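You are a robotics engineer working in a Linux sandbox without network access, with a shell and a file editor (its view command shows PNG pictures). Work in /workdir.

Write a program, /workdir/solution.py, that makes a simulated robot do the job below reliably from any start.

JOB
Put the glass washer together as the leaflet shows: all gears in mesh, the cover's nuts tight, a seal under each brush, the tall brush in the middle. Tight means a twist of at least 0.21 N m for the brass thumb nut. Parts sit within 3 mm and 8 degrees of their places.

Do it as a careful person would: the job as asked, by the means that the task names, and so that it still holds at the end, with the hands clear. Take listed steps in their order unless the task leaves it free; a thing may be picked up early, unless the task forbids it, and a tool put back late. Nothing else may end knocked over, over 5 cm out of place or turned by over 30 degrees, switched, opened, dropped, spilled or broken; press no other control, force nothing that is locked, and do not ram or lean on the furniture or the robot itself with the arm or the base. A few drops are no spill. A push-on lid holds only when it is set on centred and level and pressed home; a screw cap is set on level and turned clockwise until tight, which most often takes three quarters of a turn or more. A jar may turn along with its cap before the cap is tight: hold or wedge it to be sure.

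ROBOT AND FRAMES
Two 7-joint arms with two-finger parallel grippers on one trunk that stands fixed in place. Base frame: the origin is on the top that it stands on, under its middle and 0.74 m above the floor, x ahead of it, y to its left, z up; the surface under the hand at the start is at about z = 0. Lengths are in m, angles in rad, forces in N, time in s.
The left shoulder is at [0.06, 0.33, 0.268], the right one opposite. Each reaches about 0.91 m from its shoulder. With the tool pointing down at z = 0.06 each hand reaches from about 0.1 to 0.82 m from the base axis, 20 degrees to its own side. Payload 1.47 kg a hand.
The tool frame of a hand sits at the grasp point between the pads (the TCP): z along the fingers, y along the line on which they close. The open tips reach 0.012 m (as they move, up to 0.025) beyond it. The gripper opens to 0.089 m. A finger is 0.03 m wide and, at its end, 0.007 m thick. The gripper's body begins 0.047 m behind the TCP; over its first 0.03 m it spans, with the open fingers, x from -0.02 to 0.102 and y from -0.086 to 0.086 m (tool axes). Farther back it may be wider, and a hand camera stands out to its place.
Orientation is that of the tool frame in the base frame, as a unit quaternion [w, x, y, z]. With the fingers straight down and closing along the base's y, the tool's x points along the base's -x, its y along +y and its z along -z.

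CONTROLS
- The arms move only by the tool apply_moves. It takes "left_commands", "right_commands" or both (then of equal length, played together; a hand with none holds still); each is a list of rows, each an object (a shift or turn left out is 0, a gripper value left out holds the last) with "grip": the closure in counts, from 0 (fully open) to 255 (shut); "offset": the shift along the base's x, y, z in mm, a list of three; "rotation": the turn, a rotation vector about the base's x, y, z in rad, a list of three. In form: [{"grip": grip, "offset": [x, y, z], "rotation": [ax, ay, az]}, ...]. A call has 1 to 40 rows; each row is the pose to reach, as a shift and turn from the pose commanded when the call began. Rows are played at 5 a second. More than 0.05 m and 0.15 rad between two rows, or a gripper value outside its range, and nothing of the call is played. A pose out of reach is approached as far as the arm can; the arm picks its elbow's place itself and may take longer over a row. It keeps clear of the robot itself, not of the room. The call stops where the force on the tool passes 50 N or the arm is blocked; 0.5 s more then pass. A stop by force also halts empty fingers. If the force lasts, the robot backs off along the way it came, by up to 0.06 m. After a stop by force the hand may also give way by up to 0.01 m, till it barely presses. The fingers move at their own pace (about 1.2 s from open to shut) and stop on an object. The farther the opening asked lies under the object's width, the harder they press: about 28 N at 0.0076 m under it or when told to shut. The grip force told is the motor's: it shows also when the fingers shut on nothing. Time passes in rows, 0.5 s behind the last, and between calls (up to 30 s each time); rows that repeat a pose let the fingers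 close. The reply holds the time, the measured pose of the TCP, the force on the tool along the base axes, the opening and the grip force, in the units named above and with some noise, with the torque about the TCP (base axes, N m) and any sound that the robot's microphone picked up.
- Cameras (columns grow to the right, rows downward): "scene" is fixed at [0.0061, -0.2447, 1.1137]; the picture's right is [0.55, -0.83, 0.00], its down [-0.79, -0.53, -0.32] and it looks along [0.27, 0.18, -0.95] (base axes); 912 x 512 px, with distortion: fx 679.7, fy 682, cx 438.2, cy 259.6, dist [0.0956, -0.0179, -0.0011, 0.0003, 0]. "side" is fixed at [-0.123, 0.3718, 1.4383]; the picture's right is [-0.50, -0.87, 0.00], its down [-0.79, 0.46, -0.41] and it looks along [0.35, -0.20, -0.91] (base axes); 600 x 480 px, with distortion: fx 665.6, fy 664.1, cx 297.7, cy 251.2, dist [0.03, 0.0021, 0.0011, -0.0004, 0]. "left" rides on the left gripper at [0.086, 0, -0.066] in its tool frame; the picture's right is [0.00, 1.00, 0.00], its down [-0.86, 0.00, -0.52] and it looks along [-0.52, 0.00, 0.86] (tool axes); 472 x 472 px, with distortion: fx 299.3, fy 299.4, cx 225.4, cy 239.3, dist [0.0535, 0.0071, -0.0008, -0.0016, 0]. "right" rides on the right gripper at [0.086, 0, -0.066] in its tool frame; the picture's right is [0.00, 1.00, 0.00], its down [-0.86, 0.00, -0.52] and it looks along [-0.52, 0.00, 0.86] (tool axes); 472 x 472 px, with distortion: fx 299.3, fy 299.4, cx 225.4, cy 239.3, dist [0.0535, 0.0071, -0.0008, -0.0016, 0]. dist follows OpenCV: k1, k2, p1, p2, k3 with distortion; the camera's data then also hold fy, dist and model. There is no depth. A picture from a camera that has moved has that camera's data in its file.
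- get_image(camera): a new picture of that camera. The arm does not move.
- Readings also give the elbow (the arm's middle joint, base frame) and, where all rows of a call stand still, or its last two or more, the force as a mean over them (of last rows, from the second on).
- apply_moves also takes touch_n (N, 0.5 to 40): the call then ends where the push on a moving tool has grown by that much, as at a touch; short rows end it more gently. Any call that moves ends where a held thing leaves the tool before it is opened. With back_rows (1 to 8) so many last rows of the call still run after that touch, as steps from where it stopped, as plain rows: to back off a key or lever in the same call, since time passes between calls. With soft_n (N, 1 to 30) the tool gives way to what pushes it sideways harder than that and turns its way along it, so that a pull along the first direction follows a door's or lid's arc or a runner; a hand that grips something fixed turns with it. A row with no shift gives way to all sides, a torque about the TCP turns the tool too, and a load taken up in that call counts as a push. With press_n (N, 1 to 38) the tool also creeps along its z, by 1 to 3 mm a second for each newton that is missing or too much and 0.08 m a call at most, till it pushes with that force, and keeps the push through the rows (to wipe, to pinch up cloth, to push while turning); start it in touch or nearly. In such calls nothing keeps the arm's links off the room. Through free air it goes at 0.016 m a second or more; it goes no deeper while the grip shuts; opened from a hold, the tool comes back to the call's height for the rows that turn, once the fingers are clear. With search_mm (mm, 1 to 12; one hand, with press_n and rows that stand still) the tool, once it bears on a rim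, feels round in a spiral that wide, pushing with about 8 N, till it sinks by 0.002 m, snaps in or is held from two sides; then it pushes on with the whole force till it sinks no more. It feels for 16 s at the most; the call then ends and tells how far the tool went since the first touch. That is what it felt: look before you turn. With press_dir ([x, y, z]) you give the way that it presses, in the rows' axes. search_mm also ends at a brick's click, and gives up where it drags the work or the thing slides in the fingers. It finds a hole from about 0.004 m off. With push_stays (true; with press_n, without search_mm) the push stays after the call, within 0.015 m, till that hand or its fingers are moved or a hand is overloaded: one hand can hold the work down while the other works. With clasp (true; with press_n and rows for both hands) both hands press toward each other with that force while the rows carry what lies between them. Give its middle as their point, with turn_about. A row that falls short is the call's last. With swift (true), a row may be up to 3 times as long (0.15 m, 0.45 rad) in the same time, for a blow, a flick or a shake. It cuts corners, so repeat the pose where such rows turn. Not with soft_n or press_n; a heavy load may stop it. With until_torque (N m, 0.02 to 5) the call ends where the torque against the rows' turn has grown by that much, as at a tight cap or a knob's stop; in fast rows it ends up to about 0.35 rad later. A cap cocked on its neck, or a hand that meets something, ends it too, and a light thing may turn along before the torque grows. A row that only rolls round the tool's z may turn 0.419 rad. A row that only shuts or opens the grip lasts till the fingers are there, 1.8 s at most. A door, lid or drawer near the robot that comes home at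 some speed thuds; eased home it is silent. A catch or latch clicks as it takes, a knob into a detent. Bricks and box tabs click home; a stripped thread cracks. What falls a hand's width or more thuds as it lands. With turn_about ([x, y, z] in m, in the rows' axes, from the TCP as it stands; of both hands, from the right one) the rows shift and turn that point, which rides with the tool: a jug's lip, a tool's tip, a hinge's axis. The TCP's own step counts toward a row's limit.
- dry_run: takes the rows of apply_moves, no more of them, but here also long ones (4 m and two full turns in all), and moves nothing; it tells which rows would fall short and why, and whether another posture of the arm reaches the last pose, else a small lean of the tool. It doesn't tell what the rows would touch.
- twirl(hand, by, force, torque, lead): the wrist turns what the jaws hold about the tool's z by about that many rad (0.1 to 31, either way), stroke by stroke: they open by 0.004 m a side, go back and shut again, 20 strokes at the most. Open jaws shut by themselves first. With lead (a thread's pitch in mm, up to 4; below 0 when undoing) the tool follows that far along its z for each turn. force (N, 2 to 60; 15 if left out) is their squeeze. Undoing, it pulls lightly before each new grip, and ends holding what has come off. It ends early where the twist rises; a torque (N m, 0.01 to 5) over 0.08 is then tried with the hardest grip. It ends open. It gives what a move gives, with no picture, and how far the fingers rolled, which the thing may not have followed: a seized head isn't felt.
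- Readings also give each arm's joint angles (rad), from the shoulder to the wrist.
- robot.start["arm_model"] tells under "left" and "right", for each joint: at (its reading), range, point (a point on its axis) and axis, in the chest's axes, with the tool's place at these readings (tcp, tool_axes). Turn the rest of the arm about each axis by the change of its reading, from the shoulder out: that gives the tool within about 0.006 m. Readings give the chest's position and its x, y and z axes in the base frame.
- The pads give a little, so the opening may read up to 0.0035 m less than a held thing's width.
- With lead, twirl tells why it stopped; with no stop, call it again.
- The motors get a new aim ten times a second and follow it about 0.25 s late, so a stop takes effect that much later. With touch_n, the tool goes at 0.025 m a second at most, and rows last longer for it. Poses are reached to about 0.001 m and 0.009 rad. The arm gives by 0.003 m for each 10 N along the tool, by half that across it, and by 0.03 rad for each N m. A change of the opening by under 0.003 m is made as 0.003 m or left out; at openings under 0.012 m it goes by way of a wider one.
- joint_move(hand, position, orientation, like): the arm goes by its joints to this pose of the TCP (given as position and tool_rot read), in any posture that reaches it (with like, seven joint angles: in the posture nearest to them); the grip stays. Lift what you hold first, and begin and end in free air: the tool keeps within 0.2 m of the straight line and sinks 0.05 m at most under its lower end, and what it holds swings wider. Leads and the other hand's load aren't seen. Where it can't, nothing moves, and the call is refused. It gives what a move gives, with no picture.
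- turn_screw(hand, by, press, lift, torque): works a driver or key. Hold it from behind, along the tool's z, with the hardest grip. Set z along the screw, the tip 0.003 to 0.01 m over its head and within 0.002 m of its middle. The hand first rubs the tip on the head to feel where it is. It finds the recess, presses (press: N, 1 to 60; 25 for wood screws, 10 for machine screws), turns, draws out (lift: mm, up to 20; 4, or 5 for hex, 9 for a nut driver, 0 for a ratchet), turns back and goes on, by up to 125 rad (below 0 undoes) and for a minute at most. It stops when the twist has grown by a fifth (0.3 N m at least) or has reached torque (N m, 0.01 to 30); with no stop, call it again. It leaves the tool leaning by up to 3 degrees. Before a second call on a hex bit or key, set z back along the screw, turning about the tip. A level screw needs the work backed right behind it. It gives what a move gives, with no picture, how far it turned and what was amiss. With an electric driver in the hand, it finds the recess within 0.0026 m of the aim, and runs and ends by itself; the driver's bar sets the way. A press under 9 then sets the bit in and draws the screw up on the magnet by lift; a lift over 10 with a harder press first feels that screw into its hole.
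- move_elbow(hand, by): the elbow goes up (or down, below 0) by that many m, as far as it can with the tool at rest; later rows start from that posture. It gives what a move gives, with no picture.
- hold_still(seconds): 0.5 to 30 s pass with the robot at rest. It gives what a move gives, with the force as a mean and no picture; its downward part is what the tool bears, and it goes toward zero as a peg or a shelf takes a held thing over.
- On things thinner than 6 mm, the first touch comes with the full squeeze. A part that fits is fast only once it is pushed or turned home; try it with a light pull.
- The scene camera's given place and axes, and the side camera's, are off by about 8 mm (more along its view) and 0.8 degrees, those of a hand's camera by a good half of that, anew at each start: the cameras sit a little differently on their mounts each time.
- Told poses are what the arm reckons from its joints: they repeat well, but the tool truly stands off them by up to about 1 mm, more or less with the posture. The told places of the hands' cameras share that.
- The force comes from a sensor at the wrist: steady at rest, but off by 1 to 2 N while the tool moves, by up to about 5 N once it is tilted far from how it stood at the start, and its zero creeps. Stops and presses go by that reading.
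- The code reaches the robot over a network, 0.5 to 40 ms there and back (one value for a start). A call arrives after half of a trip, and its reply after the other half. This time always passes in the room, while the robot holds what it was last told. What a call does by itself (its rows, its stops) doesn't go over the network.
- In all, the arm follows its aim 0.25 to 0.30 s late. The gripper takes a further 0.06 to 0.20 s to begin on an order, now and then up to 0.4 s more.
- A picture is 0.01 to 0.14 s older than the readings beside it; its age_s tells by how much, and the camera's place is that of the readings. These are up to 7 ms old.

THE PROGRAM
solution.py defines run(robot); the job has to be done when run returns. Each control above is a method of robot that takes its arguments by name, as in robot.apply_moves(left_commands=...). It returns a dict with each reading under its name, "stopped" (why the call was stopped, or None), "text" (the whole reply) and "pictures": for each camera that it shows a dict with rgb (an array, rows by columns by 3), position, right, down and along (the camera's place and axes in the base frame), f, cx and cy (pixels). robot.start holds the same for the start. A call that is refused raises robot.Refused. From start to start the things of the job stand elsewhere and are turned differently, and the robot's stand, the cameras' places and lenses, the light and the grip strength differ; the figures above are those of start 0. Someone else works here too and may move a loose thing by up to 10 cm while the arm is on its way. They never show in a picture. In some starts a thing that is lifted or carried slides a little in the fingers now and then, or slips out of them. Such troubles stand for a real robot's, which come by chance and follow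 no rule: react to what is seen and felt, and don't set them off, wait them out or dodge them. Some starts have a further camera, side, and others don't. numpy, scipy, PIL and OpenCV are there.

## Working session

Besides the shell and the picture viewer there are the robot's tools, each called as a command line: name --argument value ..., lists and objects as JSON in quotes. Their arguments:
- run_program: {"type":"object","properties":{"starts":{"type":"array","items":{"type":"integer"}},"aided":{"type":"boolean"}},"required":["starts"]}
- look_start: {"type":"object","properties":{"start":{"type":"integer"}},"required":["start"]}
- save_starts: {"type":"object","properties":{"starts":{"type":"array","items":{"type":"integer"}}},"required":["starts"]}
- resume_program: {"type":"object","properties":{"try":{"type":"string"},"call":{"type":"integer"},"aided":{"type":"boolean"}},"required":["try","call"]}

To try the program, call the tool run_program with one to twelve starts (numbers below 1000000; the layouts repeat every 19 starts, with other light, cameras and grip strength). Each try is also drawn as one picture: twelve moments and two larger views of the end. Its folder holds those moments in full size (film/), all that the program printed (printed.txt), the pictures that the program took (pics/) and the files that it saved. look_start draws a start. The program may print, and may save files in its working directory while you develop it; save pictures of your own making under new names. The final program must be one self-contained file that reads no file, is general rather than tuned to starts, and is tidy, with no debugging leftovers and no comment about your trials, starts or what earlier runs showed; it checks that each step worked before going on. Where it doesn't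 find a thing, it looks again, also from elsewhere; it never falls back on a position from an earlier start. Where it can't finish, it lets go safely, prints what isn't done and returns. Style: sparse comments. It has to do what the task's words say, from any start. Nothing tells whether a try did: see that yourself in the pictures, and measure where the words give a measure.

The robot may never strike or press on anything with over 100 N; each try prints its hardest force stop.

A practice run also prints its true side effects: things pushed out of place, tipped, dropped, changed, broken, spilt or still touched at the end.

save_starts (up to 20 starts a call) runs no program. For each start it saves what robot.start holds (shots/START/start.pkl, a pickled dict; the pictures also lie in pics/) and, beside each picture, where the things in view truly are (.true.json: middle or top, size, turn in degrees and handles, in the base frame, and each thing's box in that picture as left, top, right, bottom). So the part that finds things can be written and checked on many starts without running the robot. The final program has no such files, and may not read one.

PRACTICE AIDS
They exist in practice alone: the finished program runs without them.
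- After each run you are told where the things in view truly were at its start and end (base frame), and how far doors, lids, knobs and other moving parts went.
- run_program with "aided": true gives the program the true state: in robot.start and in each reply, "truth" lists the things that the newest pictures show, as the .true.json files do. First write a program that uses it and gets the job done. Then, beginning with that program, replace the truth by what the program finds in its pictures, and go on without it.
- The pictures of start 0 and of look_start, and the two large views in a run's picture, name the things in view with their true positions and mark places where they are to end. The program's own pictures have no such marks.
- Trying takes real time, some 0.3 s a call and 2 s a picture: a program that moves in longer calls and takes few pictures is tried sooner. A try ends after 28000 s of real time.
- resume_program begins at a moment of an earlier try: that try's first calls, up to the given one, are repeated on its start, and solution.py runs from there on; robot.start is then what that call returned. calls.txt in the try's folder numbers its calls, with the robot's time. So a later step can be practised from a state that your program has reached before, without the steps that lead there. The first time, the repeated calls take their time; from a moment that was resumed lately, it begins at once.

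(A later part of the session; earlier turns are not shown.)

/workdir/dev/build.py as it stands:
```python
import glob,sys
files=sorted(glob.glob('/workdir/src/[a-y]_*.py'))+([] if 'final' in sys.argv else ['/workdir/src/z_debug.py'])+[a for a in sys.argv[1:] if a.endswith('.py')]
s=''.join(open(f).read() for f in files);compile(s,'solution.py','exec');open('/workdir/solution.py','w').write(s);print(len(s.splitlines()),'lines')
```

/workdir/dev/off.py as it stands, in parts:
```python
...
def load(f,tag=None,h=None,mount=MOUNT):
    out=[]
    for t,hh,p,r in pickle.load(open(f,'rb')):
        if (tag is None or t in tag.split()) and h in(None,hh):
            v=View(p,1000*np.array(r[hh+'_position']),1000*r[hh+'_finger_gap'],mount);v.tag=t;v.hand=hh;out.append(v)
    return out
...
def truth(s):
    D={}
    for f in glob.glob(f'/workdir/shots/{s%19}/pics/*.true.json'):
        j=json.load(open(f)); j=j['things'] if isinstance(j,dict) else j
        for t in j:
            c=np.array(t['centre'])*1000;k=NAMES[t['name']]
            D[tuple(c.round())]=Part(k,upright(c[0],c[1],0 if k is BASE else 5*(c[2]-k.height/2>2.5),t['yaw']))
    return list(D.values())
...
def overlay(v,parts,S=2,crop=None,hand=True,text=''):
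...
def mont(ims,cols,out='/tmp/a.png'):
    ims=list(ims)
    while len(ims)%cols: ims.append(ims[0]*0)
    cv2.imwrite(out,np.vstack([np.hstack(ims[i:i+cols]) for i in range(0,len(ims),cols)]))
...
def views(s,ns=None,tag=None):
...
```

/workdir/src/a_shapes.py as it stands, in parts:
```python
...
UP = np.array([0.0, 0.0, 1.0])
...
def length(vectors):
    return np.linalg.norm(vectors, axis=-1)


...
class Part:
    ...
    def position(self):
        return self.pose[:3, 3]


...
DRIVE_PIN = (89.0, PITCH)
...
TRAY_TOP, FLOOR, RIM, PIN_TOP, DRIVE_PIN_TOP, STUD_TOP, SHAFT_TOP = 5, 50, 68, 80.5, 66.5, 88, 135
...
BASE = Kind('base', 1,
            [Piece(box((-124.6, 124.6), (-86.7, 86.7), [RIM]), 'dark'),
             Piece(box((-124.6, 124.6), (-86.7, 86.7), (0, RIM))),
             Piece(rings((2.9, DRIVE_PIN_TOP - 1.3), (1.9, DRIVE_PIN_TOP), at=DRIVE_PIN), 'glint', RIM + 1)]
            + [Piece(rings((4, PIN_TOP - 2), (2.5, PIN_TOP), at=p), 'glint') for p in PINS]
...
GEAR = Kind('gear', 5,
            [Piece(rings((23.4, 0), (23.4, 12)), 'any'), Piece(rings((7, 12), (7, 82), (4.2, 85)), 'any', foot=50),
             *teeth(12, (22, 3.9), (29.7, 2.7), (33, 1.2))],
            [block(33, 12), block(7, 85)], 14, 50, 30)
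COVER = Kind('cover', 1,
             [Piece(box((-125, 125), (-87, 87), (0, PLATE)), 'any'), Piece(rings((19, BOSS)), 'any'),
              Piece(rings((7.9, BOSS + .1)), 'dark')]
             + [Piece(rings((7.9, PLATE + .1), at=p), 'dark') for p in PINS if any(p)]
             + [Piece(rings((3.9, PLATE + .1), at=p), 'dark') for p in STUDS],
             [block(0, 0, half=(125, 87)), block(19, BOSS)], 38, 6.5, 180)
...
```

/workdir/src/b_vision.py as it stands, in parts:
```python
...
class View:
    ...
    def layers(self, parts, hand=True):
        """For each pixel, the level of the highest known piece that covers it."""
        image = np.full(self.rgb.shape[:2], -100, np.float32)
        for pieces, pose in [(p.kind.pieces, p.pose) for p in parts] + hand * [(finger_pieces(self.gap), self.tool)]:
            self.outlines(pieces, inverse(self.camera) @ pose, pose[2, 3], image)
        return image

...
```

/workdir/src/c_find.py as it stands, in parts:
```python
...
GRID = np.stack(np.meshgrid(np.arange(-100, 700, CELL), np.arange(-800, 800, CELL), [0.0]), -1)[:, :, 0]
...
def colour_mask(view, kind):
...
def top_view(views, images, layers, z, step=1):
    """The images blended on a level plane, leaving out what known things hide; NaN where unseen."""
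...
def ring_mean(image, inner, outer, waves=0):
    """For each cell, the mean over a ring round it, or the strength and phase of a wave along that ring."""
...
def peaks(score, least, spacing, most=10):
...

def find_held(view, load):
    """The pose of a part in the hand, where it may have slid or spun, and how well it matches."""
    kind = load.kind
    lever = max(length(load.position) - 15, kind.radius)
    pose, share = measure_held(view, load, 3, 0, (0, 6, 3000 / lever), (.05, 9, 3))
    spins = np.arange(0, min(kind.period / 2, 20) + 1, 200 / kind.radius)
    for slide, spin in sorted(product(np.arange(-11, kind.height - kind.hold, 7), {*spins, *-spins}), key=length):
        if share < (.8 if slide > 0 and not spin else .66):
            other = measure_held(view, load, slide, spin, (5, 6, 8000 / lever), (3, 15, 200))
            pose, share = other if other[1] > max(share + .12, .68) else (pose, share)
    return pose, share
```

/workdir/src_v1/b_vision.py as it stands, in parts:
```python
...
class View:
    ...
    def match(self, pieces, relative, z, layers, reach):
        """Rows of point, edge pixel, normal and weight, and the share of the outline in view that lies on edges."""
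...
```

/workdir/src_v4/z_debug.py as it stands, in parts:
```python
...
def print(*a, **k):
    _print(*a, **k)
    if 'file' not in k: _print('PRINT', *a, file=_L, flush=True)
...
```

run_program --starts '[2,3,9,16,0,1,11,4,6,8,12]' --aided true

```text
start 2: the program ran to its end; ended at 468 s after 302 calls; force stops 0; side effects: none; picture: runs/023_start2/film.png
truly, at the start (base frame, m): glass washer base middle [0.273, 0.015, 0.044], turned 5.0 degrees; gear cover middle [0.409, 0.307, 0.016], turned -90.0 degrees; orange drive pinion middle [0.342, -0.374, 0.013], turned -87.0 degrees; white brush gear middle [0.242, -0.193, 0.048], turned -87.0 degrees; shaft seal middle [0.401, -0.167, 0.01], turned -87.0 degrees; short brush middle [0.209, 0.431, 0.06], turned 123.0 degrees; white brush gear middle [0.247, -0.286, 0.048], turned -87.0 degrees; shaft seal middle [0.404, -0.222, 0.01], turned -87.0 degrees; short brush middle [0.249, 0.307, 0.06], turned -90.0 degrees; white brush gear middle [0.203, -0.474, 0.043], turned -127.0 degrees; shaft seal middle [0.407, -0.277, 0.01], turned -87.0 degrees; short brush middle [0.249, 0.215, 0.06], turned -90.0 degrees; white brush gear middle [0.332, -0.188, 0.048], turned -87.0 degrees; shaft seal middle [0.41, -0.332, 0.01], turned -87.0 degrees; short brush middle [0.471, -0.173, 0.06], turned -87.0 degrees; white brush gear middle [0.337, -0.281, 0.048], turned -87.0 degrees
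truly, at the end (base frame, m): glass washer base middle [0.273, 0.015, 0.044], turned 5.0 degrees; gear cover middle [0.273, 0.014, 0.079], turned -175.0 degrees; orange drive pinion middle [0.359, 0.063, 0.058], turned 112.0 degrees; white brush gear middle [0.236, -0.029, 0.093], turned -25.0 degrees; shaft seal middle [0.401, -0.167, 0.01], turned -87.0 degrees; short brush middle [0.209, 0.431, 0.06], turned 123.0 degrees; white brush gear middle [0.273, 0.015, 0.093], turned -12.0 degrees; shaft seal middle [0.404, -0.222, 0.01], turned -87.0 degrees; short brush middle [0.249, 0.307, 0.06], turned -90.0 degrees; white brush gear middle [0.31, 0.059, 0.093], turned -81.0 degrees; shaft seal middle [0.407, -0.277, 0.01], turned -87.0 degrees; short brush middle [0.207, -0.004, 0.099], turned -46.0 degrees; white brush gear middle [0.317, -0.023, 0.093], turned -55.0 degrees; shaft seal middle [0.327, 0.044, 0.078], turned -51.0 degrees; short brush middle [0.391, -0.124, 0.036], turned -128.0 degrees; white brush gear middle [0.229, 0.053, 0.093], turned -25.0 degrees
sim 468 s, real 821 s, cpu 73 s

start 3: the program ran to its end; ended at 557 s after 341 calls; force stops 0; side effects: none; picture: runs/023_start3/film.png
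truly, at the start (base frame, m): glass washer base middle [0.321, 0.128, 0.044], turned -160.0 degrees; gear cover middle [0.398, 0.428, 0.016], turned -91.0 degrees; orange drive pinion middle [0.389, -0.27, 0.013], turned -85.0 degrees; white brush gear middle [0.284, -0.092, 0.048], turned -85.0 degrees; shaft seal middle [0.442, -0.062, 0.01], turned -85.0 degrees; short brush middle [0.154, 0.519, 0.055], turned -20.0 degrees; white brush gear middle [0.292, -0.185, 0.048], turned -85.0 degrees; shaft seal middle [0.447, -0.117, 0.01], turned -85.0 degrees; short brush middle [0.238, 0.43, 0.06], turned -91.0 degrees; white brush gear middle [0.252, -0.383, 0.043], turned -102.0 degrees; shaft seal middle [0.451, -0.172, 0.01], turned -85.0 degrees; short brush middle [0.237, 0.338, 0.06], turned -91.0 degrees; white brush gear middle [0.374, -0.085, 0.048], turned -85.0 degrees; shaft seal middle [0.455, -0.227, 0.01], turned -85.0 degrees; short brush middle [0.513, -0.067, 0.06], turned -85.0 degrees; white brush gear middle [0.381, -0.177, 0.048], turned -85.0 degrees
truly, at the end (base frame, m): glass washer base middle [0.321, 0.128, 0.044], turned -160.0 degrees; gear cover middle [0.455, 0.166, 0.084], turned -152.0 degrees; orange drive pinion middle [0.251, 0.059, 0.058], turned -99.0 degrees; white brush gear middle [0.346, 0.18, 0.093], turned -70.0 degrees; shaft seal middle [0.442, -0.062, 0.01], turned -85.0 degrees; short brush middle [0.154, 0.519, 0.055], turned -20.0 degrees; white brush gear middle [0.321, 0.128, 0.093], turned -58.0 degrees; shaft seal middle [0.447, -0.117, 0.01], turned -85.0 degrees; short brush middle [0.238, 0.43, 0.06], turned -91.0 degrees; white brush gear middle [0.297, 0.075, 0.093], turned -65.0 degrees; shaft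 seal middle [0.452, -0.168, 0.01], turned -82.0 degrees; short brush middle [0.237, 0.338, 0.06], turned -91.0 degrees; white brush gear middle [0.269, 0.152, 0.093], turned -40.0 degrees; shaft seal middle [0.422, -0.074, 0.01], turned -84.0 degrees; short brush middle [0.513, -0.067, 0.06], turned -85.0 degrees; white brush gear middle [0.374, 0.103, 0.093], turned -70.0 degrees
sim 557 s, real 930 s, cpu 102 s

start 9: the program ran to its end; ended at 358 s after 235 calls; force stops 0; side effects: none; picture: runs/023_start9/film.png
truly, at the start (base frame, m): glass washer base middle [0.274, 0.153, 0.044], turned 177.0 degrees; gear cover middle [0.415, 0.419, 0.016], turned -90.0 degrees; orange drive pinion middle [0.327, -0.272, 0.013], turned -89.0 degrees; white brush gear middle [0.235, -0.087, 0.048], turned -89.0 degrees; shaft seal middle [0.395, -0.068, 0.01], turned -89.0 degrees; short brush middle [0.113, 0.445, 0.055], turned -137.0 degrees; white brush gear middle [0.236, -0.18, 0.048], turned -89.0 degrees; shaft seal middle [0.395, -0.123, 0.01], turned -89.0 degrees; short brush middle [0.255, 0.419, 0.06], turned -90.0 degrees; white brush gear middle [0.227, -0.385, 0.043], turned -106.0 degrees; shaft seal middle [0.396, -0.178, 0.01], turned -89.0 degrees; short brush middle [0.255, 0.327, 0.06], turned -90.0 degrees; white brush gear middle [0.325, -0.086, 0.048], turned -89.0 degrees; shaft seal middle [0.397, -0.233, 0.01], turned -89.0 degrees; short brush middle [0.465, -0.077, 0.06], turned -89.0 degrees; white brush gear middle [0.326, -0.179, 0.048], turned -89.0 degrees
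truly, at the end (base frame, m): glass washer base middle [0.274, 0.153, 0.044], turned 177.0 degrees; gear cover middle [0.412, 0.361, 0.023], turned -105.0 degrees; orange drive pinion middle [0.182, 0.117, 0.058], turned -41.0 degrees; white brush gear middle [0.254, -0.068, 0.023], turned 26.0 degrees; shaft seal middle [0.395, -0.068, 0.01], turned -89.0 degrees; short brush middle [0.113, 0.445, 0.055], turned -137.0 degrees; white brush gear middle [0.287, -0.036, 0.022], turned 81.0 degrees; shaft seal middle [0.395, -0.123, 0.01], turned -89.0 degrees; short brush middle [0.255, 0.419, 0.06], turned -90.0 degrees; white brush gear middle [0.276, -0.355, 0.02], turned -37.0 degrees; shaft seal middle [0.396, -0.178, 0.01], turned -89.0 degrees; short brush middle [0.255, 0.327, 0.06], turned -90.0 degrees; white brush gear middle [0.274, 0.153, 0.093], turned -63.0 degrees; shaft seal middle [0.397, -0.233, 0.01], turned -89.0 degrees; short brush middle [0.465, -0.077, 0.06], turned -89.0 degrees; white brush gear middle [0.23, 0.114, 0.093], turned -52.0 degrees
sim 358 s, real 605 s, cpu 72 s

start 16: the program ran to its end; ended at 431 s after 282 calls; force stops 0; side effects: none; picture: runs/023_start16/film.png
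truly, at the start (base frame, m): glass washer base middle [0.34, -0.074, 0.044], turned -95.0 degrees; gear cover middle [0.415, 0.219, 0.016], turned -90.0 degrees; orange drive pinion middle [0.33, -0.484, 0.013], turned -90.0 degrees; white brush gear middle [0.24, -0.298, 0.048], turned -90.0 degrees; shaft seal middle [0.4, -0.281, 0.01], turned -90.0 degrees; short brush middle [0.09, 0.207, 0.055], turned 55.0 degrees; white brush gear middle [0.24, -0.391, 0.048], turned -90.0 degrees; shaft seal middle [0.4, -0.336, 0.01], turned -90.0 degrees; short brush middle [0.283, 0.283, 0.06], turned 93.0 degrees; white brush gear middle [0.221, -0.585, 0.043], turned -95.0 degrees; shaft seal middle [0.4, -0.391, 0.01], turned -90.0 degrees; short brush middle [0.255, 0.127, 0.06], turned -90.0 degrees; white brush gear middle [0.33, -0.298, 0.048], turned -90.0 degrees; shaft seal middle [0.4, -0.446, 0.01], turned -90.0 degrees; short brush middle [0.47, -0.291, 0.06], turned -90.0 degrees; white brush gear middle [0.33, -0.391, 0.048], turned -90.0 degrees
truly, at the end (base frame, m): glass washer base middle [0.34, -0.074, 0.044], turned -95.0 degrees; gear cover middle [0.493, -0.139, 0.046], turned -95.0 degrees; orange drive pinion middle [0.373, -0.167, 0.058], turned 3.0 degrees; white brush gear middle [0.24, -0.298, 0.048], turned -90.0 degrees; shaft seal middle [0.4, -0.281, 0.01], turned -90.0 degrees; short brush middle [0.09, 0.207, 0.055], turned 55.0 degrees; white brush gear middle [0.296, -0.112, 0.093], turned -5.0 degrees; shaft seal middle [0.4, -0.336, 0.01], turned -90.0 degrees; short brush middle [0.283, 0.283, 0.06], turned 93.0 degrees; white brush gear middle [0.292, -0.557, 0.05], turned -98.0 degrees; shaft seal middle [0.4, -0.391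, 0.01], turned -90.0 degrees; short brush middle [0.255, 0.127, 0.06], turned -90.0 degrees; white brush gear middle [0.33, -0.298, 0.048], turned -90.0 degrees; shaft seal middle [0.4, -0.446, 0.01], turned -90.0 degrees; short brush middle [0.47, -0.291, 0.06], turned -90.0 degrees; white brush gear middle [0.356, -0.01, 0.07], turned -123.0 degrees
sim 431 s, real 765 s, cpu 91 s

start 0: the program ran to its end; ended at 611 s after 390 calls; force stops 0; side effects: gw nut1 was dropped, not set down; gw cover was dropped, not set down; gw nut0 was dropped, not set down; picture: runs/023_start0/film.png
truly, at the start (base frame, m): glass washer base middle [0.28, 0.054, 0.044], turned 173.0 degrees; gear cover middle [0.386, 0.338, 0.016], turned -85.0 degrees; orange drive pinion middle [0.319, -0.383, 0.013], turned -92.0 degrees; white brush gear middle [0.234, -0.194, 0.048], turned -92.0 degrees; shaft seal middle [0.394, -0.182, 0.01], turned -92.0 degrees; short brush middle [0.219, 0.416, 0.06], turned -85.0 degrees; white brush gear middle [0.232, -0.287, 0.048], turned -92.0 degrees; shaft seal middle [0.393, -0.237, 0.01], turned -92.0 degrees; short brush middle [0.227, 0.324, 0.06], turned -85.0 degrees; white brush gear middle [0.229, -0.38, 0.048], turned -92.0 degrees; shaft seal middle [0.392, -0.292, 0.01], turned -92.0 degrees; short brush middle [0.235, 0.233, 0.06], turned -85.0 degrees; white brush gear middle [0.324, -0.197, 0.048], turned -92.0 degrees; shaft seal middle [0.39, -0.347, 0.01], turned -92.0 degrees; short brush middle [0.464, -0.194, 0.06], turned -92.0 degrees; white brush gear middle [0.322, -0.29, 0.048], turned -92.0 degrees
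truly, at the end (base frame, m): glass washer base middle [0.28, 0.054, 0.044], turned 173.0 degrees; gear cover middle [0.389, 0.266, 0.023], turned -107.0 degrees; orange drive pinion middle [0.187, 0.024, 0.058], turned -90.0 degrees; white brush gear middle [0.245, 0.1, 0.093], turned -37.0 degrees; shaft seal middle [0.392, -0.174, 0.01], turned -97.0 degrees; short brush middle [0.219, 0.416, 0.06], turned -85.0 degrees; white brush gear middle [0.316, 0.008, 0.093], turned -60.0 degrees; shaft seal middle [0.37, -0.103, 0.012], turned 123.0 degrees; short brush middle [0.227, 0.324, 0.06], turned -85.0 degrees; white brush gear middle [0.235, 0.018, 0.093], turned 0.0 degrees; shaft seal middle [0.448, -0.359, 0.01], turned -109.0 degrees; short brush middle [0.235, 0.233, 0.06], turned -85.0 degrees; white brush gear middle [0.326, 0.09, 0.093], turned -61.0 degrees; shaft seal middle [0.316, -0.052, 0.005], turned 14.0 degrees; short brush middle [0.464, -0.194, 0.06], turned -93.0 degrees; white brush gear middle [0.28, 0.054, 0.093], turned -25.0 degrees
sim 611 s, real 1004 s, cpu 92 s

start 1: the program ran to its end; ended at 509 s after 331 calls; force stops 0; side effects: none; picture: runs/023_start1/film.png
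truly, at the start (base frame, m): glass washer base middle [0.307, 0.024, 0.044], turned 163.0 degrees; gear cover middle [0.418, 0.332, 0.016], turned -89.0 degrees; orange drive pinion middle [0.337, -0.367, 0.013], turned -84.0 degrees; white brush gear middle [0.228, -0.192, 0.048], turned -84.0 degrees; shaft seal middle [0.386, -0.158, 0.01], turned -84.0 degrees; short brush middle [0.256, 0.42, 0.06], turned -89.0 degrees; white brush gear middle [0.238, -0.284, 0.048], turned -84.0 degrees; shaft seal middle [0.392, -0.213, 0.01], turned -84.0 degrees; short brush middle [0.258, 0.328, 0.06], turned -89.0 degrees; white brush gear middle [0.165, -0.435, 0.043], turned -6.0 degrees; shaft seal middle [0.397, -0.268, 0.01], turned -84.0 degrees; short brush middle [0.261, 0.236, 0.06], turned -89.0 degrees; white brush gear middle [0.318, -0.182, 0.048], turned -84.0 degrees; shaft seal middle [0.403, -0.322, 0.01], turned -84.0 degrees; short brush middle [0.457, -0.161, 0.06], turned -84.0 degrees; white brush gear middle [0.328, -0.275, 0.048], turned -84.0 degrees
truly, at the end (base frame, m): glass washer base middle [0.307, 0.024, 0.044], turned 163.0 degrees; gear cover middle [0.421, 0.311, 0.022], turned -95.0 degrees; orange drive pinion middle [0.209, 0.011, 0.058], turned -90.0 degrees; white brush gear middle [0.358, 0.051, 0.093], turned -77.0 degrees; shaft seal middle [0.386, -0.158, 0.01], turned -84.0 degrees; short brush middle [0.256, 0.42, 0.06], turned -89.0 degrees; white brush gear middle [0.307, 0.024, 0.093], turned -35.0 degrees; shaft seal middle [0.369, -0.107, 0.011], turned 135.0 degrees; short brush middle [0.258, 0.328, 0.06], turned -89.0 degrees; white brush gear middle [0.255, -0.003, 0.093], turned 47.0 degrees; shaft seal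 middle [0.381, -0.11, 0.005], turned 140.0 degrees; short brush middle [0.261, 0.236, 0.06], turned -89.0 degrees; white brush gear middle [0.28, 0.075, 0.093], turned -47.0 degrees; shaft seal middle [0.238, -0.175, 0.01], turned -68.0 degrees; short brush middle [0.457, -0.161, 0.06], turned -84.0 degrees; white brush gear middle [0.334, -0.027, 0.093], turned -47.0 degrees
sim 509 s, real 870 s, cpu 89 s

start 11: the program ran to its end; ended at 576 s after 350 calls; force stops 0; side effects: none; picture: runs/023_start11/film.png
truly, at the start (base frame, m): glass washer base middle [0.366, 0.013, 0.044], turned -90.0 degrees; gear cover middle [0.398, 0.358, 0.016], turned -81.0 degrees; orange drive pinion middle [0.327, -0.374, 0.013], turned -89.0 degrees; white brush gear middle [0.232, -0.191, 0.048], turned -89.0 degrees; shaft seal middle [0.392, -0.17, 0.01], turned -89.0 degrees; short brush middle [0.204, 0.399, 0.06], turned -157.0 degrees; white brush gear middle [0.235, -0.284, 0.048], turned -89.0 degrees; shaft seal middle [0.393, -0.225, 0.01], turned -89.0 degrees; short brush middle [0.24, 0.333, 0.06], turned -81.0 degrees; white brush gear middle [0.221, -0.476, 0.043], turned 134.0 degrees; shaft seal middle [0.395, -0.28, 0.01], turned -89.0 degrees; short brush middle [0.254, 0.242, 0.06], turned -81.0 degrees; white brush gear middle [0.322, -0.188, 0.048], turned -89.0 degrees; shaft seal middle [0.396, -0.335, 0.01], turned -89.0 degrees; short brush middle [0.462, -0.178, 0.06], turned -89.0 degrees; white brush gear middle [0.325, -0.281, 0.048], turned -89.0 degrees
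truly, at the end (base frame, m): glass washer base middle [0.366, 0.013, 0.044], turned -90.0 degrees; gear cover middle [0.432, 0.214, 0.062], turned -84.0 degrees; orange drive pinion middle [0.407, -0.076, 0.058], turned 7.0 degrees; white brush gear middle [0.326, 0.054, 0.093], turned -30.0 degrees; shaft seal middle [0.392, -0.171, 0.01], turned -89.0 degrees; short brush middle [0.204, 0.399, 0.06], turned -157.0 degrees; white brush gear middle [0.267, -0.365, 0.048], turned -91.0 degrees; shaft seal middle [0.393, -0.226, 0.01], turned -89.0 degrees; short brush middle [0.24, 0.333, 0.06], turned -81.0 degrees; white brush gear middle [0.407, -0.028, 0.093], turned 157.0 degrees; shaft seal middle [0.405, -0.255, 0.01], turned -84.0 degrees; short brush middle [0.254, 0.242, 0.06], turned -81.0 degrees; white brush gear middle [0.326, -0.028, 0.093], turned -60.0 degrees; shaft seal middle [0.433, -0.125, 0.018], turned -75.0 degrees; short brush middle [0.259, -0.304, 0.06], turned 123.0 degrees; white brush gear middle [0.407, 0.054, 0.093], turned -30.0 degrees
sim 576 s, real 1025 s, cpu 117 s

start 4: the program ran to its end; ended at 587 s after 383 calls; force stops 0; side effects: none; picture: runs/023_start4/film.png
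truly, at the start (base frame, m): glass washer base middle [0.308, 0.003, 0.044], turned -178.0 degrees; gear cover middle [0.364, 0.276, 0.016], turned -89.0 degrees; orange drive pinion middle [0.267, -0.439, 0.013], turned -91.0 degrees; white brush gear middle [0.179, -0.251, 0.048], turned -91.0 degrees; shaft seal middle [0.34, -0.236, 0.01], turned -91.0 degrees; short brush middle [0.186, 0.397, 0.06], turned 175.0 degrees; white brush gear middle [0.178, -0.344, 0.048], turned -91.0 degrees; shaft seal middle [0.339, -0.291, 0.01], turned -91.0 degrees; short brush middle [0.204, 0.273, 0.06], turned -89.0 degrees; shaft seal middle [0.338, -0.346, 0.01], turned -91.0 degrees; short brush middle [0.206, 0.181, 0.06], turned -89.0 degrees; white brush gear middle [0.269, -0.253, 0.048], turned -91.0 degrees; shaft seal middle [0.338, -0.401, 0.01], turned -91.0 degrees; short brush middle [0.409, -0.247, 0.06], turned -91.0 degrees; white brush gear middle [0.268, -0.346, 0.048], turned -91.0 degrees; shaft seal middle [0.337, -0.456, 0.01], turned -91.0 degrees
truly, at the end (base frame, m): glass washer base middle [0.308, 0.003, 0.044], turned -178.0 degrees; gear cover middle [0.377, 0.179, 0.055], turned -118.0 degrees; orange drive pinion middle [0.22, -0.041, 0.058], turned -125.0 degrees; white brush gear middle [0.266, 0.042, 0.093], turned -51.0 degrees; shaft seal middle [0.338, -0.24, 0.01], turned -88.0 degrees; short brush middle [0.186, 0.397, 0.06], turned 175.0 degrees; white brush gear middle [0.35, -0.037, 0.093], turned -49.0 degrees; shaft seal middle [0.361, -0.233, 0.01], turned 124.0 degrees; short brush middle [0.204, 0.273, 0.06], turned -89.0 degrees; white brush gear middle [0.269, -0.04, 0.093], turned 69.0 degrees; shaft seal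 middle [0.248, -0.312, 0.01], turned -15.0 degrees; short brush middle [0.206, 0.181, 0.06], turned -89.0 degrees; white brush gear middle [0.348, 0.045, 0.093], turned 10.0 degrees; shaft seal middle [0.413, -0.144, 0.012], turned 113.0 degrees; short brush middle [0.409, -0.247, 0.06], turned -91.0 degrees; white brush gear middle [0.308, 0.003, 0.093], turned -20.0 degrees
sim 587 s, real 1050 s, cpu 105 s

start 6: the program ran to its end; ended at 509 s after 331 calls; force stops 0; side effects: none; picture: runs/023_start6/film.png
truly, at the start (base frame, m): glass washer base middle [0.292, 0.15, 0.044], turned -88.0 degrees; gear cover middle [0.391, 0.464, 0.016], turned -88.0 degrees; orange drive pinion middle [0.327, -0.236, 0.013], turned -90.0 degrees; white brush gear middle [0.237, -0.05, 0.048], turned -90.0 degrees; shaft seal middle [0.396, -0.032, 0.01], turned -90.0 degrees; short brush middle [0.212, 0.587, 0.06], turned -5.0 degrees; white brush gear middle [0.237, -0.143, 0.048], turned -90.0 degrees; shaft seal middle [0.397, -0.087, 0.01], turned -90.0 degrees; short brush middle [0.231, 0.459, 0.06], turned -88.0 degrees; white brush gear middle [0.237, -0.236, 0.048], turned -90.0 degrees; shaft seal middle [0.397, -0.142, 0.01], turned -90.0 degrees; short brush middle [0.234, 0.368, 0.06], turned -88.0 degrees; white brush gear middle [0.327, -0.05, 0.048], turned -90.0 degrees; shaft seal middle [0.397, -0.197, 0.01], turned -90.0 degrees; short brush middle [0.466, -0.042, 0.06], turned -90.0 degrees; white brush gear middle [0.327, -0.143, 0.048], turned -90.0 degrees
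truly, at the end (base frame, m): glass washer base middle [0.292, 0.15, 0.044], turned -88.0 degrees; gear cover middle [0.293, 0.15, 0.079], turned -88.0 degrees; orange drive pinion middle [0.337, 0.062, 0.058], turned -81.0 degrees; white brush gear middle [0.25, 0.189, 0.093], turned -80.0 degrees; shaft seal middle [0.396, -0.032, 0.01], turned -90.0 degrees; short brush middle [0.212, 0.587, 0.06], turned -5.0 degrees; white brush gear middle [0.332, 0.192, 0.093], turned -51.0 degrees; shaft seal middle [0.397, -0.087, 0.01], turned -90.0 degrees; short brush middle [0.231, 0.459, 0.06], turned -88.0 degrees; white brush gear middle [0.335, 0.11, 0.093], turned -47.0 degrees; shaft seal middle [0.397, -0.142, 0.01], turned -90.0 degrees; short brush middle [0.289, 0.196, 0.118], turned -126.0 degrees; white brush gear middle [0.253, 0.107, 0.093], turned -80.0 degrees; shaft seal middle [0.402, -0.183, 0.01], turned -89.0 degrees; short brush middle [0.493, 0.028, 0.032], turned 40.0 degrees; white brush gear middle [0.292, 0.149, 0.093], turned -52.0 degrees
sim 509 s, real 899 s, cpu 78 s

start 8: the program ran to its end; ended at 487 s after 312 calls; force stops 0; side effects: none; picture: runs/023_start8/film.png
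truly, at the start (base frame, m): glass washer base middle [0.292, 0.034, 0.044], turned -16.0 degrees; gear cover middle [0.4, 0.325, 0.016], turned -91.0 degrees; orange drive pinion middle [0.355, -0.383, 0.013], turned -87.0 degrees; white brush gear middle [0.254, -0.203, 0.048], turned -87.0 degrees; shaft seal middle [0.412, -0.177, 0.01], turned -87.0 degrees; short brush middle [0.213, 0.439, 0.06], turned 94.0 degrees; white brush gear middle [0.259, -0.296, 0.048], turned -87.0 degrees; shaft seal middle [0.416, -0.231, 0.01], turned -87.0 degrees; short brush middle [0.24, 0.328, 0.06], turned -91.0 degrees; white brush gear middle [0.265, -0.389, 0.048], turned -87.0 degrees; shaft seal middle [0.419, -0.286, 0.01], turned -87.0 degrees; short brush middle [0.238, 0.236, 0.06], turned -91.0 degrees; white brush gear middle [0.344, -0.198, 0.048], turned -87.0 degrees; shaft seal middle [0.422, -0.341, 0.01], turned -87.0 degrees; short brush middle [0.483, -0.182, 0.06], turned -87.0 degrees; white brush gear middle [0.349, -0.29, 0.048], turned -87.0 degrees
truly, at the end (base frame, m): glass washer base middle [0.292, 0.034, 0.044], turned -16.0 degrees; gear cover middle [0.293, 0.034, 0.079], turned 164.0 degrees; orange drive pinion middle [0.39, 0.048, 0.058], turned 80.0 degrees; white brush gear middle [0.242, 0.006, 0.093], turned -9.0 degrees; shaft seal middle [0.413, -0.176, 0.01], turned -87.0 degrees; short brush middle [0.213, 0.44, 0.06], turned 94.0 degrees; white brush gear middle [0.293, 0.034, 0.093], turned -41.0 degrees; shaft seal middle [0.416, -0.231, 0.01], turned -87.0 degrees; short brush middle [0.24, 0.328, 0.06], turned -91.0 degrees; white brush gear middle [0.343, 0.061, 0.093], turned -5.0 degrees; shaft seal middle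 [0.419, -0.286, 0.01], turned -87.0 degrees; short brush middle [0.238, 0.235, 0.06], turned -93.0 degrees; white brush gear middle [0.32, -0.017, 0.093], turned -70.0 degrees; shaft seal middle [0.45, -0.227, 0.01], turned -76.0 degrees; short brush middle [0.452, -0.004, 0.025], turned 131.0 degrees; white brush gear middle [0.265, 0.085, 0.093], turned -10.0 degrees
sim 487 s, real 851 s, cpu 71 s

start 12: the program ran to its end; ended at 474 s after 312 calls; force stops 0; side effects: none; picture: runs/023_start12/film.png
truly, at the start (base frame, m): glass washer base middle [0.31, 0.113, 0.044], turned 169.0 degrees; gear cover middle [0.386, 0.416, 0.016], turned -90.0 degrees; orange drive pinion middle [0.313, -0.281, 0.013], turned -90.0 degrees; white brush gear middle [0.224, -0.094, 0.048], turned -90.0 degrees; shaft seal middle [0.385, -0.078, 0.01], turned -90.0 degrees; short brush middle [0.144, 0.493, 0.055], turned -10.0 degrees; white brush gear middle [0.224, -0.187, 0.048], turned -90.0 degrees; shaft seal middle [0.384, -0.133, 0.01], turned -90.0 degrees; short brush middle [0.226, 0.415, 0.06], turned -90.0 degrees; white brush gear middle [0.229, -0.373, 0.043], turned 47.0 degrees; shaft seal middle [0.384, -0.188, 0.01], turned -90.0 degrees; short brush middle [0.226, 0.323, 0.06], turned -90.0 degrees; white brush gear middle [0.314, -0.095, 0.048], turned -90.0 degrees; shaft seal middle [0.383, -0.243, 0.01], turned -90.0 degrees; short brush middle [0.455, -0.089, 0.06], turned -90.0 degrees; white brush gear middle [0.314, -0.188, 0.048], turned -90.0 degrees
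truly, at the end (base frame, m): glass washer base middle [0.31, 0.113, 0.044], turned 169.0 degrees; gear cover middle [0.31, 0.112, 0.079], turned 169.0 degrees; orange drive pinion middle [0.214, 0.09, 0.058], turned 176.0 degrees; white brush gear middle [0.248, -0.154, 0.048], turned -90.0 degrees; shaft seal middle [0.385, -0.079, 0.01], turned -90.0 degrees; short brush middle [0.144, 0.493, 0.055], turned -10.0 degrees; white brush gear middle [0.342, 0.065, 0.093], turned -64.0 degrees; shaft seal middle [0.384, -0.134, 0.01], turned -90.0 degrees; short brush middle [0.226, 0.415, 0.06], turned -90.0 degrees; white brush gear middle [0.262, 0.08, 0.093], turned 116.0 degrees; shaft seal middle [0.384, -0.189, 0.01], turned -91.0 degrees; short brush middle [0.222, 0.247, 0.027], turned -99.0 degrees; white brush gear middle [0.358, 0.145, 0.093], turned -70.0 degrees; shaft seal middle [0.386, -0.221, 0.01], turned -90.0 degrees; short brush middle [0.374, 0.036, 0.128], turned -82.0 degrees; white brush gear middle [0.31, 0.112, 0.093], turned -61.0 degrees
sim 474 s, real 838 s, cpu 79 s
```

```bash
cd /workdir; python dev/build.py; cd dev; ./py <<'E'
import re
from collections import defaultdict
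S=defaultdict(str);C=[]
for d in sorted(glob.glob('/workdir/runs/023_*')):
    s=int(d.split('start')[1])
    for l in open(d+'/log.txt'):
        m=re.match(r'DROP (\D+) (\S+) \[(.*)\]',l)
        if m: f=float(m[2]);P=np.array(m[3].split(),float)
        m=re.match(r'RESULT (.*) (found|LOST) (\[.*\])',l)
        if m:
            S[m[1]]+=' %.1f%s'%(f,'+' if m[2]=='found' else 'X')
            if m[2]=='LOST': C.append((m[1],s,eval(m[3]),P))
        if l.startswith('T ') and 'dropped' not in l: print(s,l.strip())
for k,v in S.items(): print(k,' '.join(sorted(v.split())))
C.sort(key=lambda c:c[:2]);pickle.dump(C,open('lost.pkl','wb'));print(len(C))
ims=[]
for i,(k,s,ns,P) in enumerate(C):
    v=views(s,ns)[ns[0 if P[1]>150 else 1]];ims.append(cv2.resize(overlay(v,[],S=1,hand=False,text=f'{i} {k} {s}')[40:440,36:436],(330,330)))
mont(ims,6)
print(pickle.load(open('/workdir/runs/023_start9/truth.pkl','rb'))[-1][2][3])
E
```

```text
1508 lines
0 T no cover is in sight
1 T the hand met something at the cover
1 T the nut slipped out of the hand
1 T the seal slipped out of the hand
11 T the gear is not where it was seen
11 T no cover is in sight
11 T no nut is within reach
11 T the tall brush is not where it was seen
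12 T the gear is not where it was seen
16 T the gear is not where it was seen
16 T the gear is not where it was seen
16 T the gear is not in the hand as it should be
16 T the gear is not where it was seen
2 T the short brush is not where it was seen
3 T no cover is in sight
3 T the hand met something at the nut
4 T no cover is in sight
8 T the short brush is not where it was seen
9 T the gear is not where it was seen
9 T no gear is in sight
9 T no gear is in sight
9 T no gear is in sight
cover 0.1X 0.2+ 0.4X 0.4X 0.4X 0.8X 0.9X
nut 0.0+ 0.1+ 0.2+ 0.2+ 0.2+ 0.2X 0.3+ 0.4+ 0.5+ 0.5+ 0.5+ 0.6+ 0.6+ 0.6+ 0.6X 0.6X 0.7X 0.8+
seal 0.1+ 0.1+ 0.1+ 0.1+ 0.1+ 0.1+ 0.1+ 0.1+ 0.2+ 0.3+ 0.3+ 0.3X 0.4X 0.5+ 0.5+ 0.5+ 0.5+ 0.5X 0.6+ 0.6X 0.6X 0.7+ 0.8+
short brush 0.0+ 0.0X 0.2X 0.3+ 0.4+ 0.4X 0.5X 0.7+ 0.7+ 0.7X
tall brush 0.0+ 0.1X 0.3X 0.4+
pinion 0.1+ 0.2+
gear 0.1+ 0.1+ 0.1X 0.2+ 0.2+ 0.4X 0.6X 0.7+
25
{'name': 'white brush gear', 'centre': [0.254, -0.068, 0.023], 'size': [0.066, 0.066, 0.085], 'yaw': 26.0, 'tilt': 105, 'foot_top_z': [-0.032, 0.079]}
```

View /tmp/a.png

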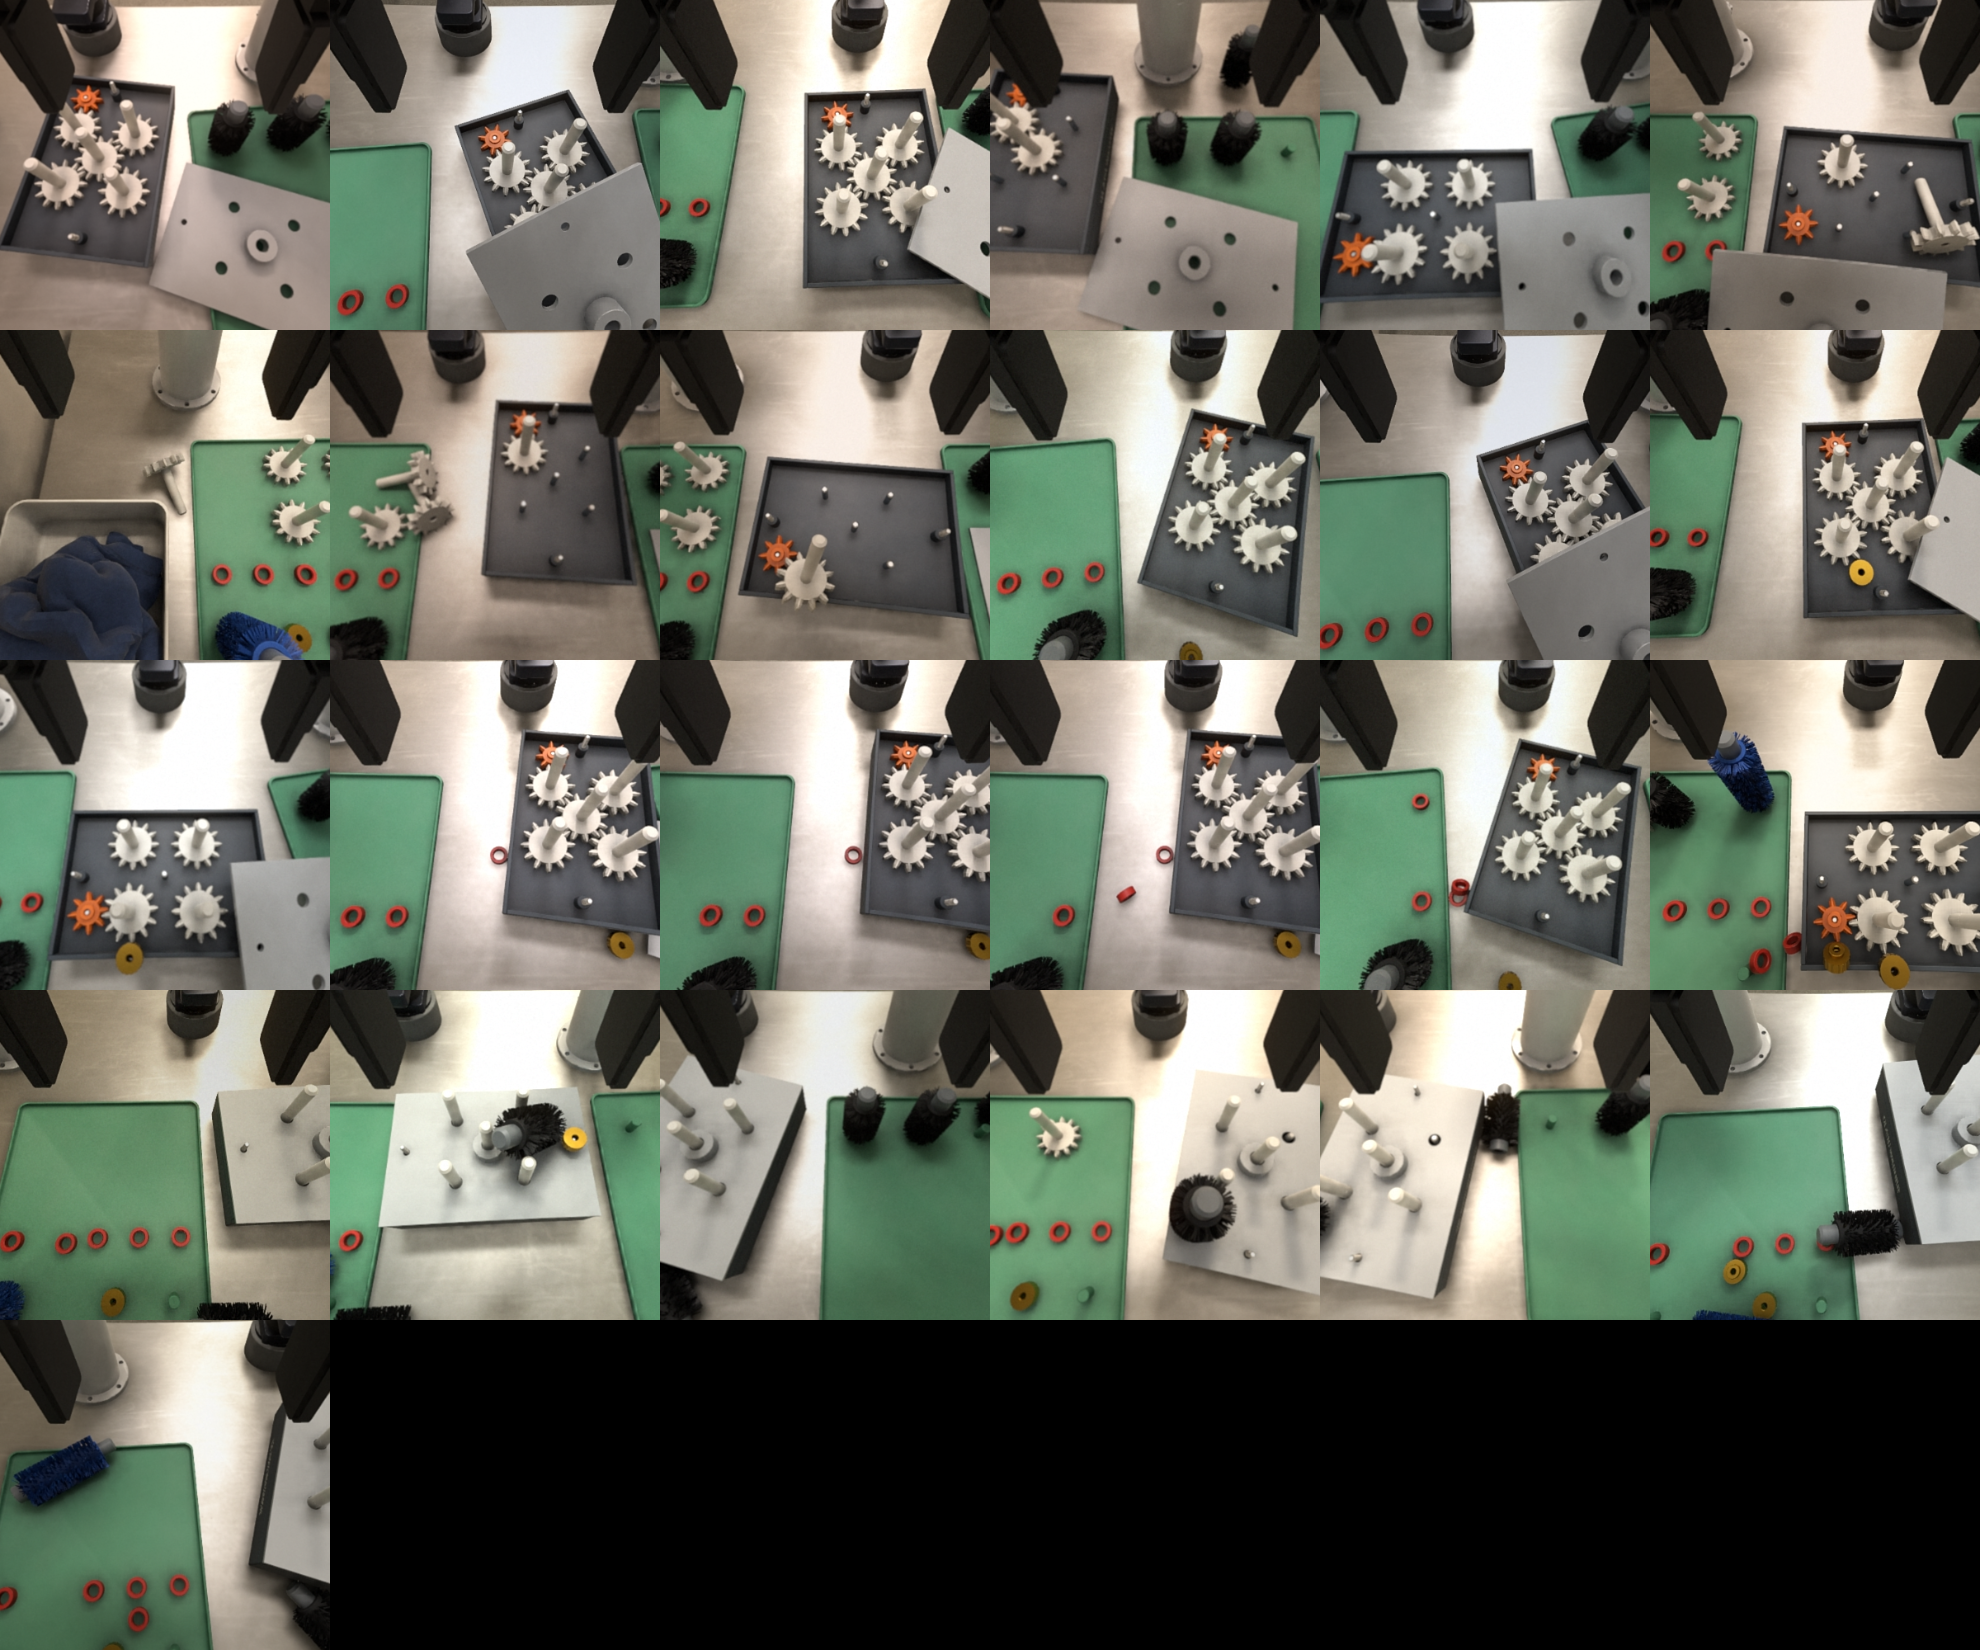

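```bash
cd /workdir; cp -r src src_v5; cd dev; ./e <<'E'
sub('a_shapes.py',"[RIM]), 'dark'),","[RIM]), 'dark', FLOOR),","(-86.7, 86.7), (0, RIM))),","(-86.7, 86.7), (0, RIM)), None, FLOOR),",
"at=DRIVE_PIN), 'glint', RIM + 1)]","at=DRIVE_PIN), 'glint')]")
sub('c_find.py','''def find_held(view''','''def hints(kind, views, layers):
    """Points in space that may be a part's middle; for a gear, its wheel; for the cover, the mouth of its boss."""
    if kind is COVER:
        images = [view.channels['glint'] for view in views]
    elif kind is GEAR:
        images = [cv2.morphologyEx(np.maximum(view.rgb.min(2), 90), cv2.MORPH_GRADIENT, np.ones((3, 3))) > 16 for view in views]
    else:
        images = [colour_mask(view, kind) for view in views]
    heights, scores = np.arange(10, 161, 6 if kind is COVER else 12), []
    for z in heights:
        seen = top_view(views, images, layers, z)
        if kind is COVER:
            around = ring_mean(seen, 10, 16)
            scores.append(around - ring_mean(seen, 0, 6) - 2 * abs(ring_mean(seen ** 2, 10, 16) - around ** 2) ** .5)
        else:
            scores.append(ring_mean(seen ** 3, 0, max(kind.radius, kind.height / 3) // 2 * 2))
    return [GRID[cell] + heights[np.argmax(scores, 0)[cell]] * UP
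            for cell in peaks(np.max(scores, 0) * (abs(GRID[..., 0] - 320) < 240), .01, 50, 5)]


def find_held(view''')
E
cat > tt.py <<'E'
C=pickle.load(open('lost.pkl','rb'))
NM={'cover':'gear cover','gear':'white brush gear','nut':'brass thumb nut','seal':'shaft seal','short brush':'short brush','tall brush':'tall brush'}
def case(i):
    if i==25:
        V=views('/workdir/runs/022_start84');ns=sorted(n for n in V if 'survey' in V[n].tag and n>181)[:18]
        return COVER,[V[n] for n in ns],V[ns[-1]].parts,[(np.array([400,210,51]),20)]
    k,s,ns,P=C[i];d=f'/workdir/runs/023_start{s}';V=views(d,tag='overview');TR=pickle.load(open(d+'/truth.pkl','rb'))
    j=[t[1] for t in TR].index(ns);others=V[ns[-1]].parts
    T=[(1000*np.array(t['centre']),t.get('tilt',0)) for t in TR[j][2] if t['name']==NM[k]]
    T=[t for t in T if all(length(t[0][:2]-p.position[:2])>8 for p in others if p.kind.name==k)]
    return KINDS[k],[V[n] for n in ns],others,T
E
cat tt.py - <<'E' | ./py
for i in range(26):
    k,V,O,T=case(i);t=time.time();H=hints(k,V,[v.layers(O) for v in V])
    print(i,k.name,[(tuple(c.astype(int).tolist()),a) for c,a in T],'|',*[tuple(h.astype(int).tolist()) for h in H][:4],'%.0fs'%(time.time()-t))
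E
```

```text
0 cover [((389, 266, 23), 0)] | (186, 24, 64) (382, 42, 76) (326, 90, 130) (388, 268, 28) 4s
1 cover [((455, 166, 84), 34)] | (252, 58, 64) (418, 162, 76) (376, 102, 130) (346, 180, 130) 5s
2 cover [((377, 179, 55), 15)] | (220, -40, 64) (410, 6, 88) (348, 44, 130) (350, -36, 130) 5s
3 cover [((412, 361, 23), 0)] | (312, 108, 76) (182, 116, 64) (234, 196, 76) (316, 190, 76) 4s
4 cover [((432, 214, 62), 18)] | (366, 116, 76) (366, 14, 76) (408, -28, 130) (406, -78, 64) 5s
5 cover [((493, -139, 46), 25)] | (340, -74, 76) (302, -30, 76) (376, -118, 76) (372, -168, 64) 4s
6 gear [((276, -355, 20), 110)] | (238, -182, 22) (326, -180, 22) (236, -90, 22) (278, -124, 118) 2s
7 gear [((254, -68, 23), 105), ((287, -36, 22), 106), ((276, -355, 20), 110)] | (326, -4, 154) (252, -40, 46) (236, 116, 70) (326, -84, 22) 2s
8 gear [((292, -557, 50), 17), ((386, -123, 103), 30)] | (558, 140, 94) (538, 94, 154) (242, -292, 22) (558, 192, 34) 2s
9 nut [] | (480, -32, 22) (448, 8, 154) (556, 148, 106) (558, 88, 130) 2s
10 nut [] | (522, -138, 22) (506, -84, 118) (556, -100, 46) (524, -36, 154) 2s
11 nut [] | (392, -16, 58) (548, 120, 10) (542, 50, 58) 2s
12 nut [] | (452, -22, 82) (458, -72, 10) (548, 110, 142) (556, 166, 130) 2s
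13 seal [((316, -52, 5), 180)] | (394, -230, 22) (394, -178, 22) (392, -282, 22) (318, -52, 10) 2s
14 seal [((448, -359, 10), 180), ((316, -52, 5), 180)] | (394, -232, 22) (394, -178, 22) (318, -52, 10) (396, -128, 154) 2s
15 seal [((370, -103, 12), 90), ((448, -359, 10), 180), ((316, -52, 5), 180)] | (370, -104, 10) (396, -178, 22) (318, -52, 10) (416, -132, 106) 2s
16 seal [((369, -107, 11), 134)] | (372, -106, 22) (242, -170, 22) (388, -154, 22) (302, -134, 154) 2s
17 seal [((433, -125, 18), 57)] | (434, -126, 10) (396, -274, 22) (394, -222, 22) (394, -168, 22) 2s
18 short brush [((493, 28, 32), 103)] | (496, 28, 22) (82, 2, 82) (132, 0, 118) (494, -22, 22) 2s
19 short brush [((289, 196, 118), 50), ((493, 28, 32), 103)] | (82, 8, 70) (132, 12, 118) (284, 202, 106) (484, 42, 118) 2s
20 short brush [((452, -4, 25), 90)] | (82, 14, 70) (452, -4, 10) (132, 20, 118) (256, 390, 94) 2s
21 short brush [((374, 36, 128), 0)] | (82, 0, 82) (270, 288, 118) (140, 4, 130) (364, 38, 82) 2s
22 short brush [((222, 247, 27), 88), ((374, 36, 128), 0)] | (82, 22, 70) (212, 250, 10) (132, 34, 118) (370, 24, 82) 2s
23 tall brush [] | (506, -272, 22) (486, -226, 106) (536, -230, 22) (508, -322, 10) 2s
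24 tall brush [] | (256, -362, 10) (280, -318, 58) (228, -320, 22) (320, -286, 118) 2s
25 cover [((400, 210, 51), 20)] | (342, 60, 64) (320, -18, 130) (390, 4, 82) (192, 62, 76) 16s
```

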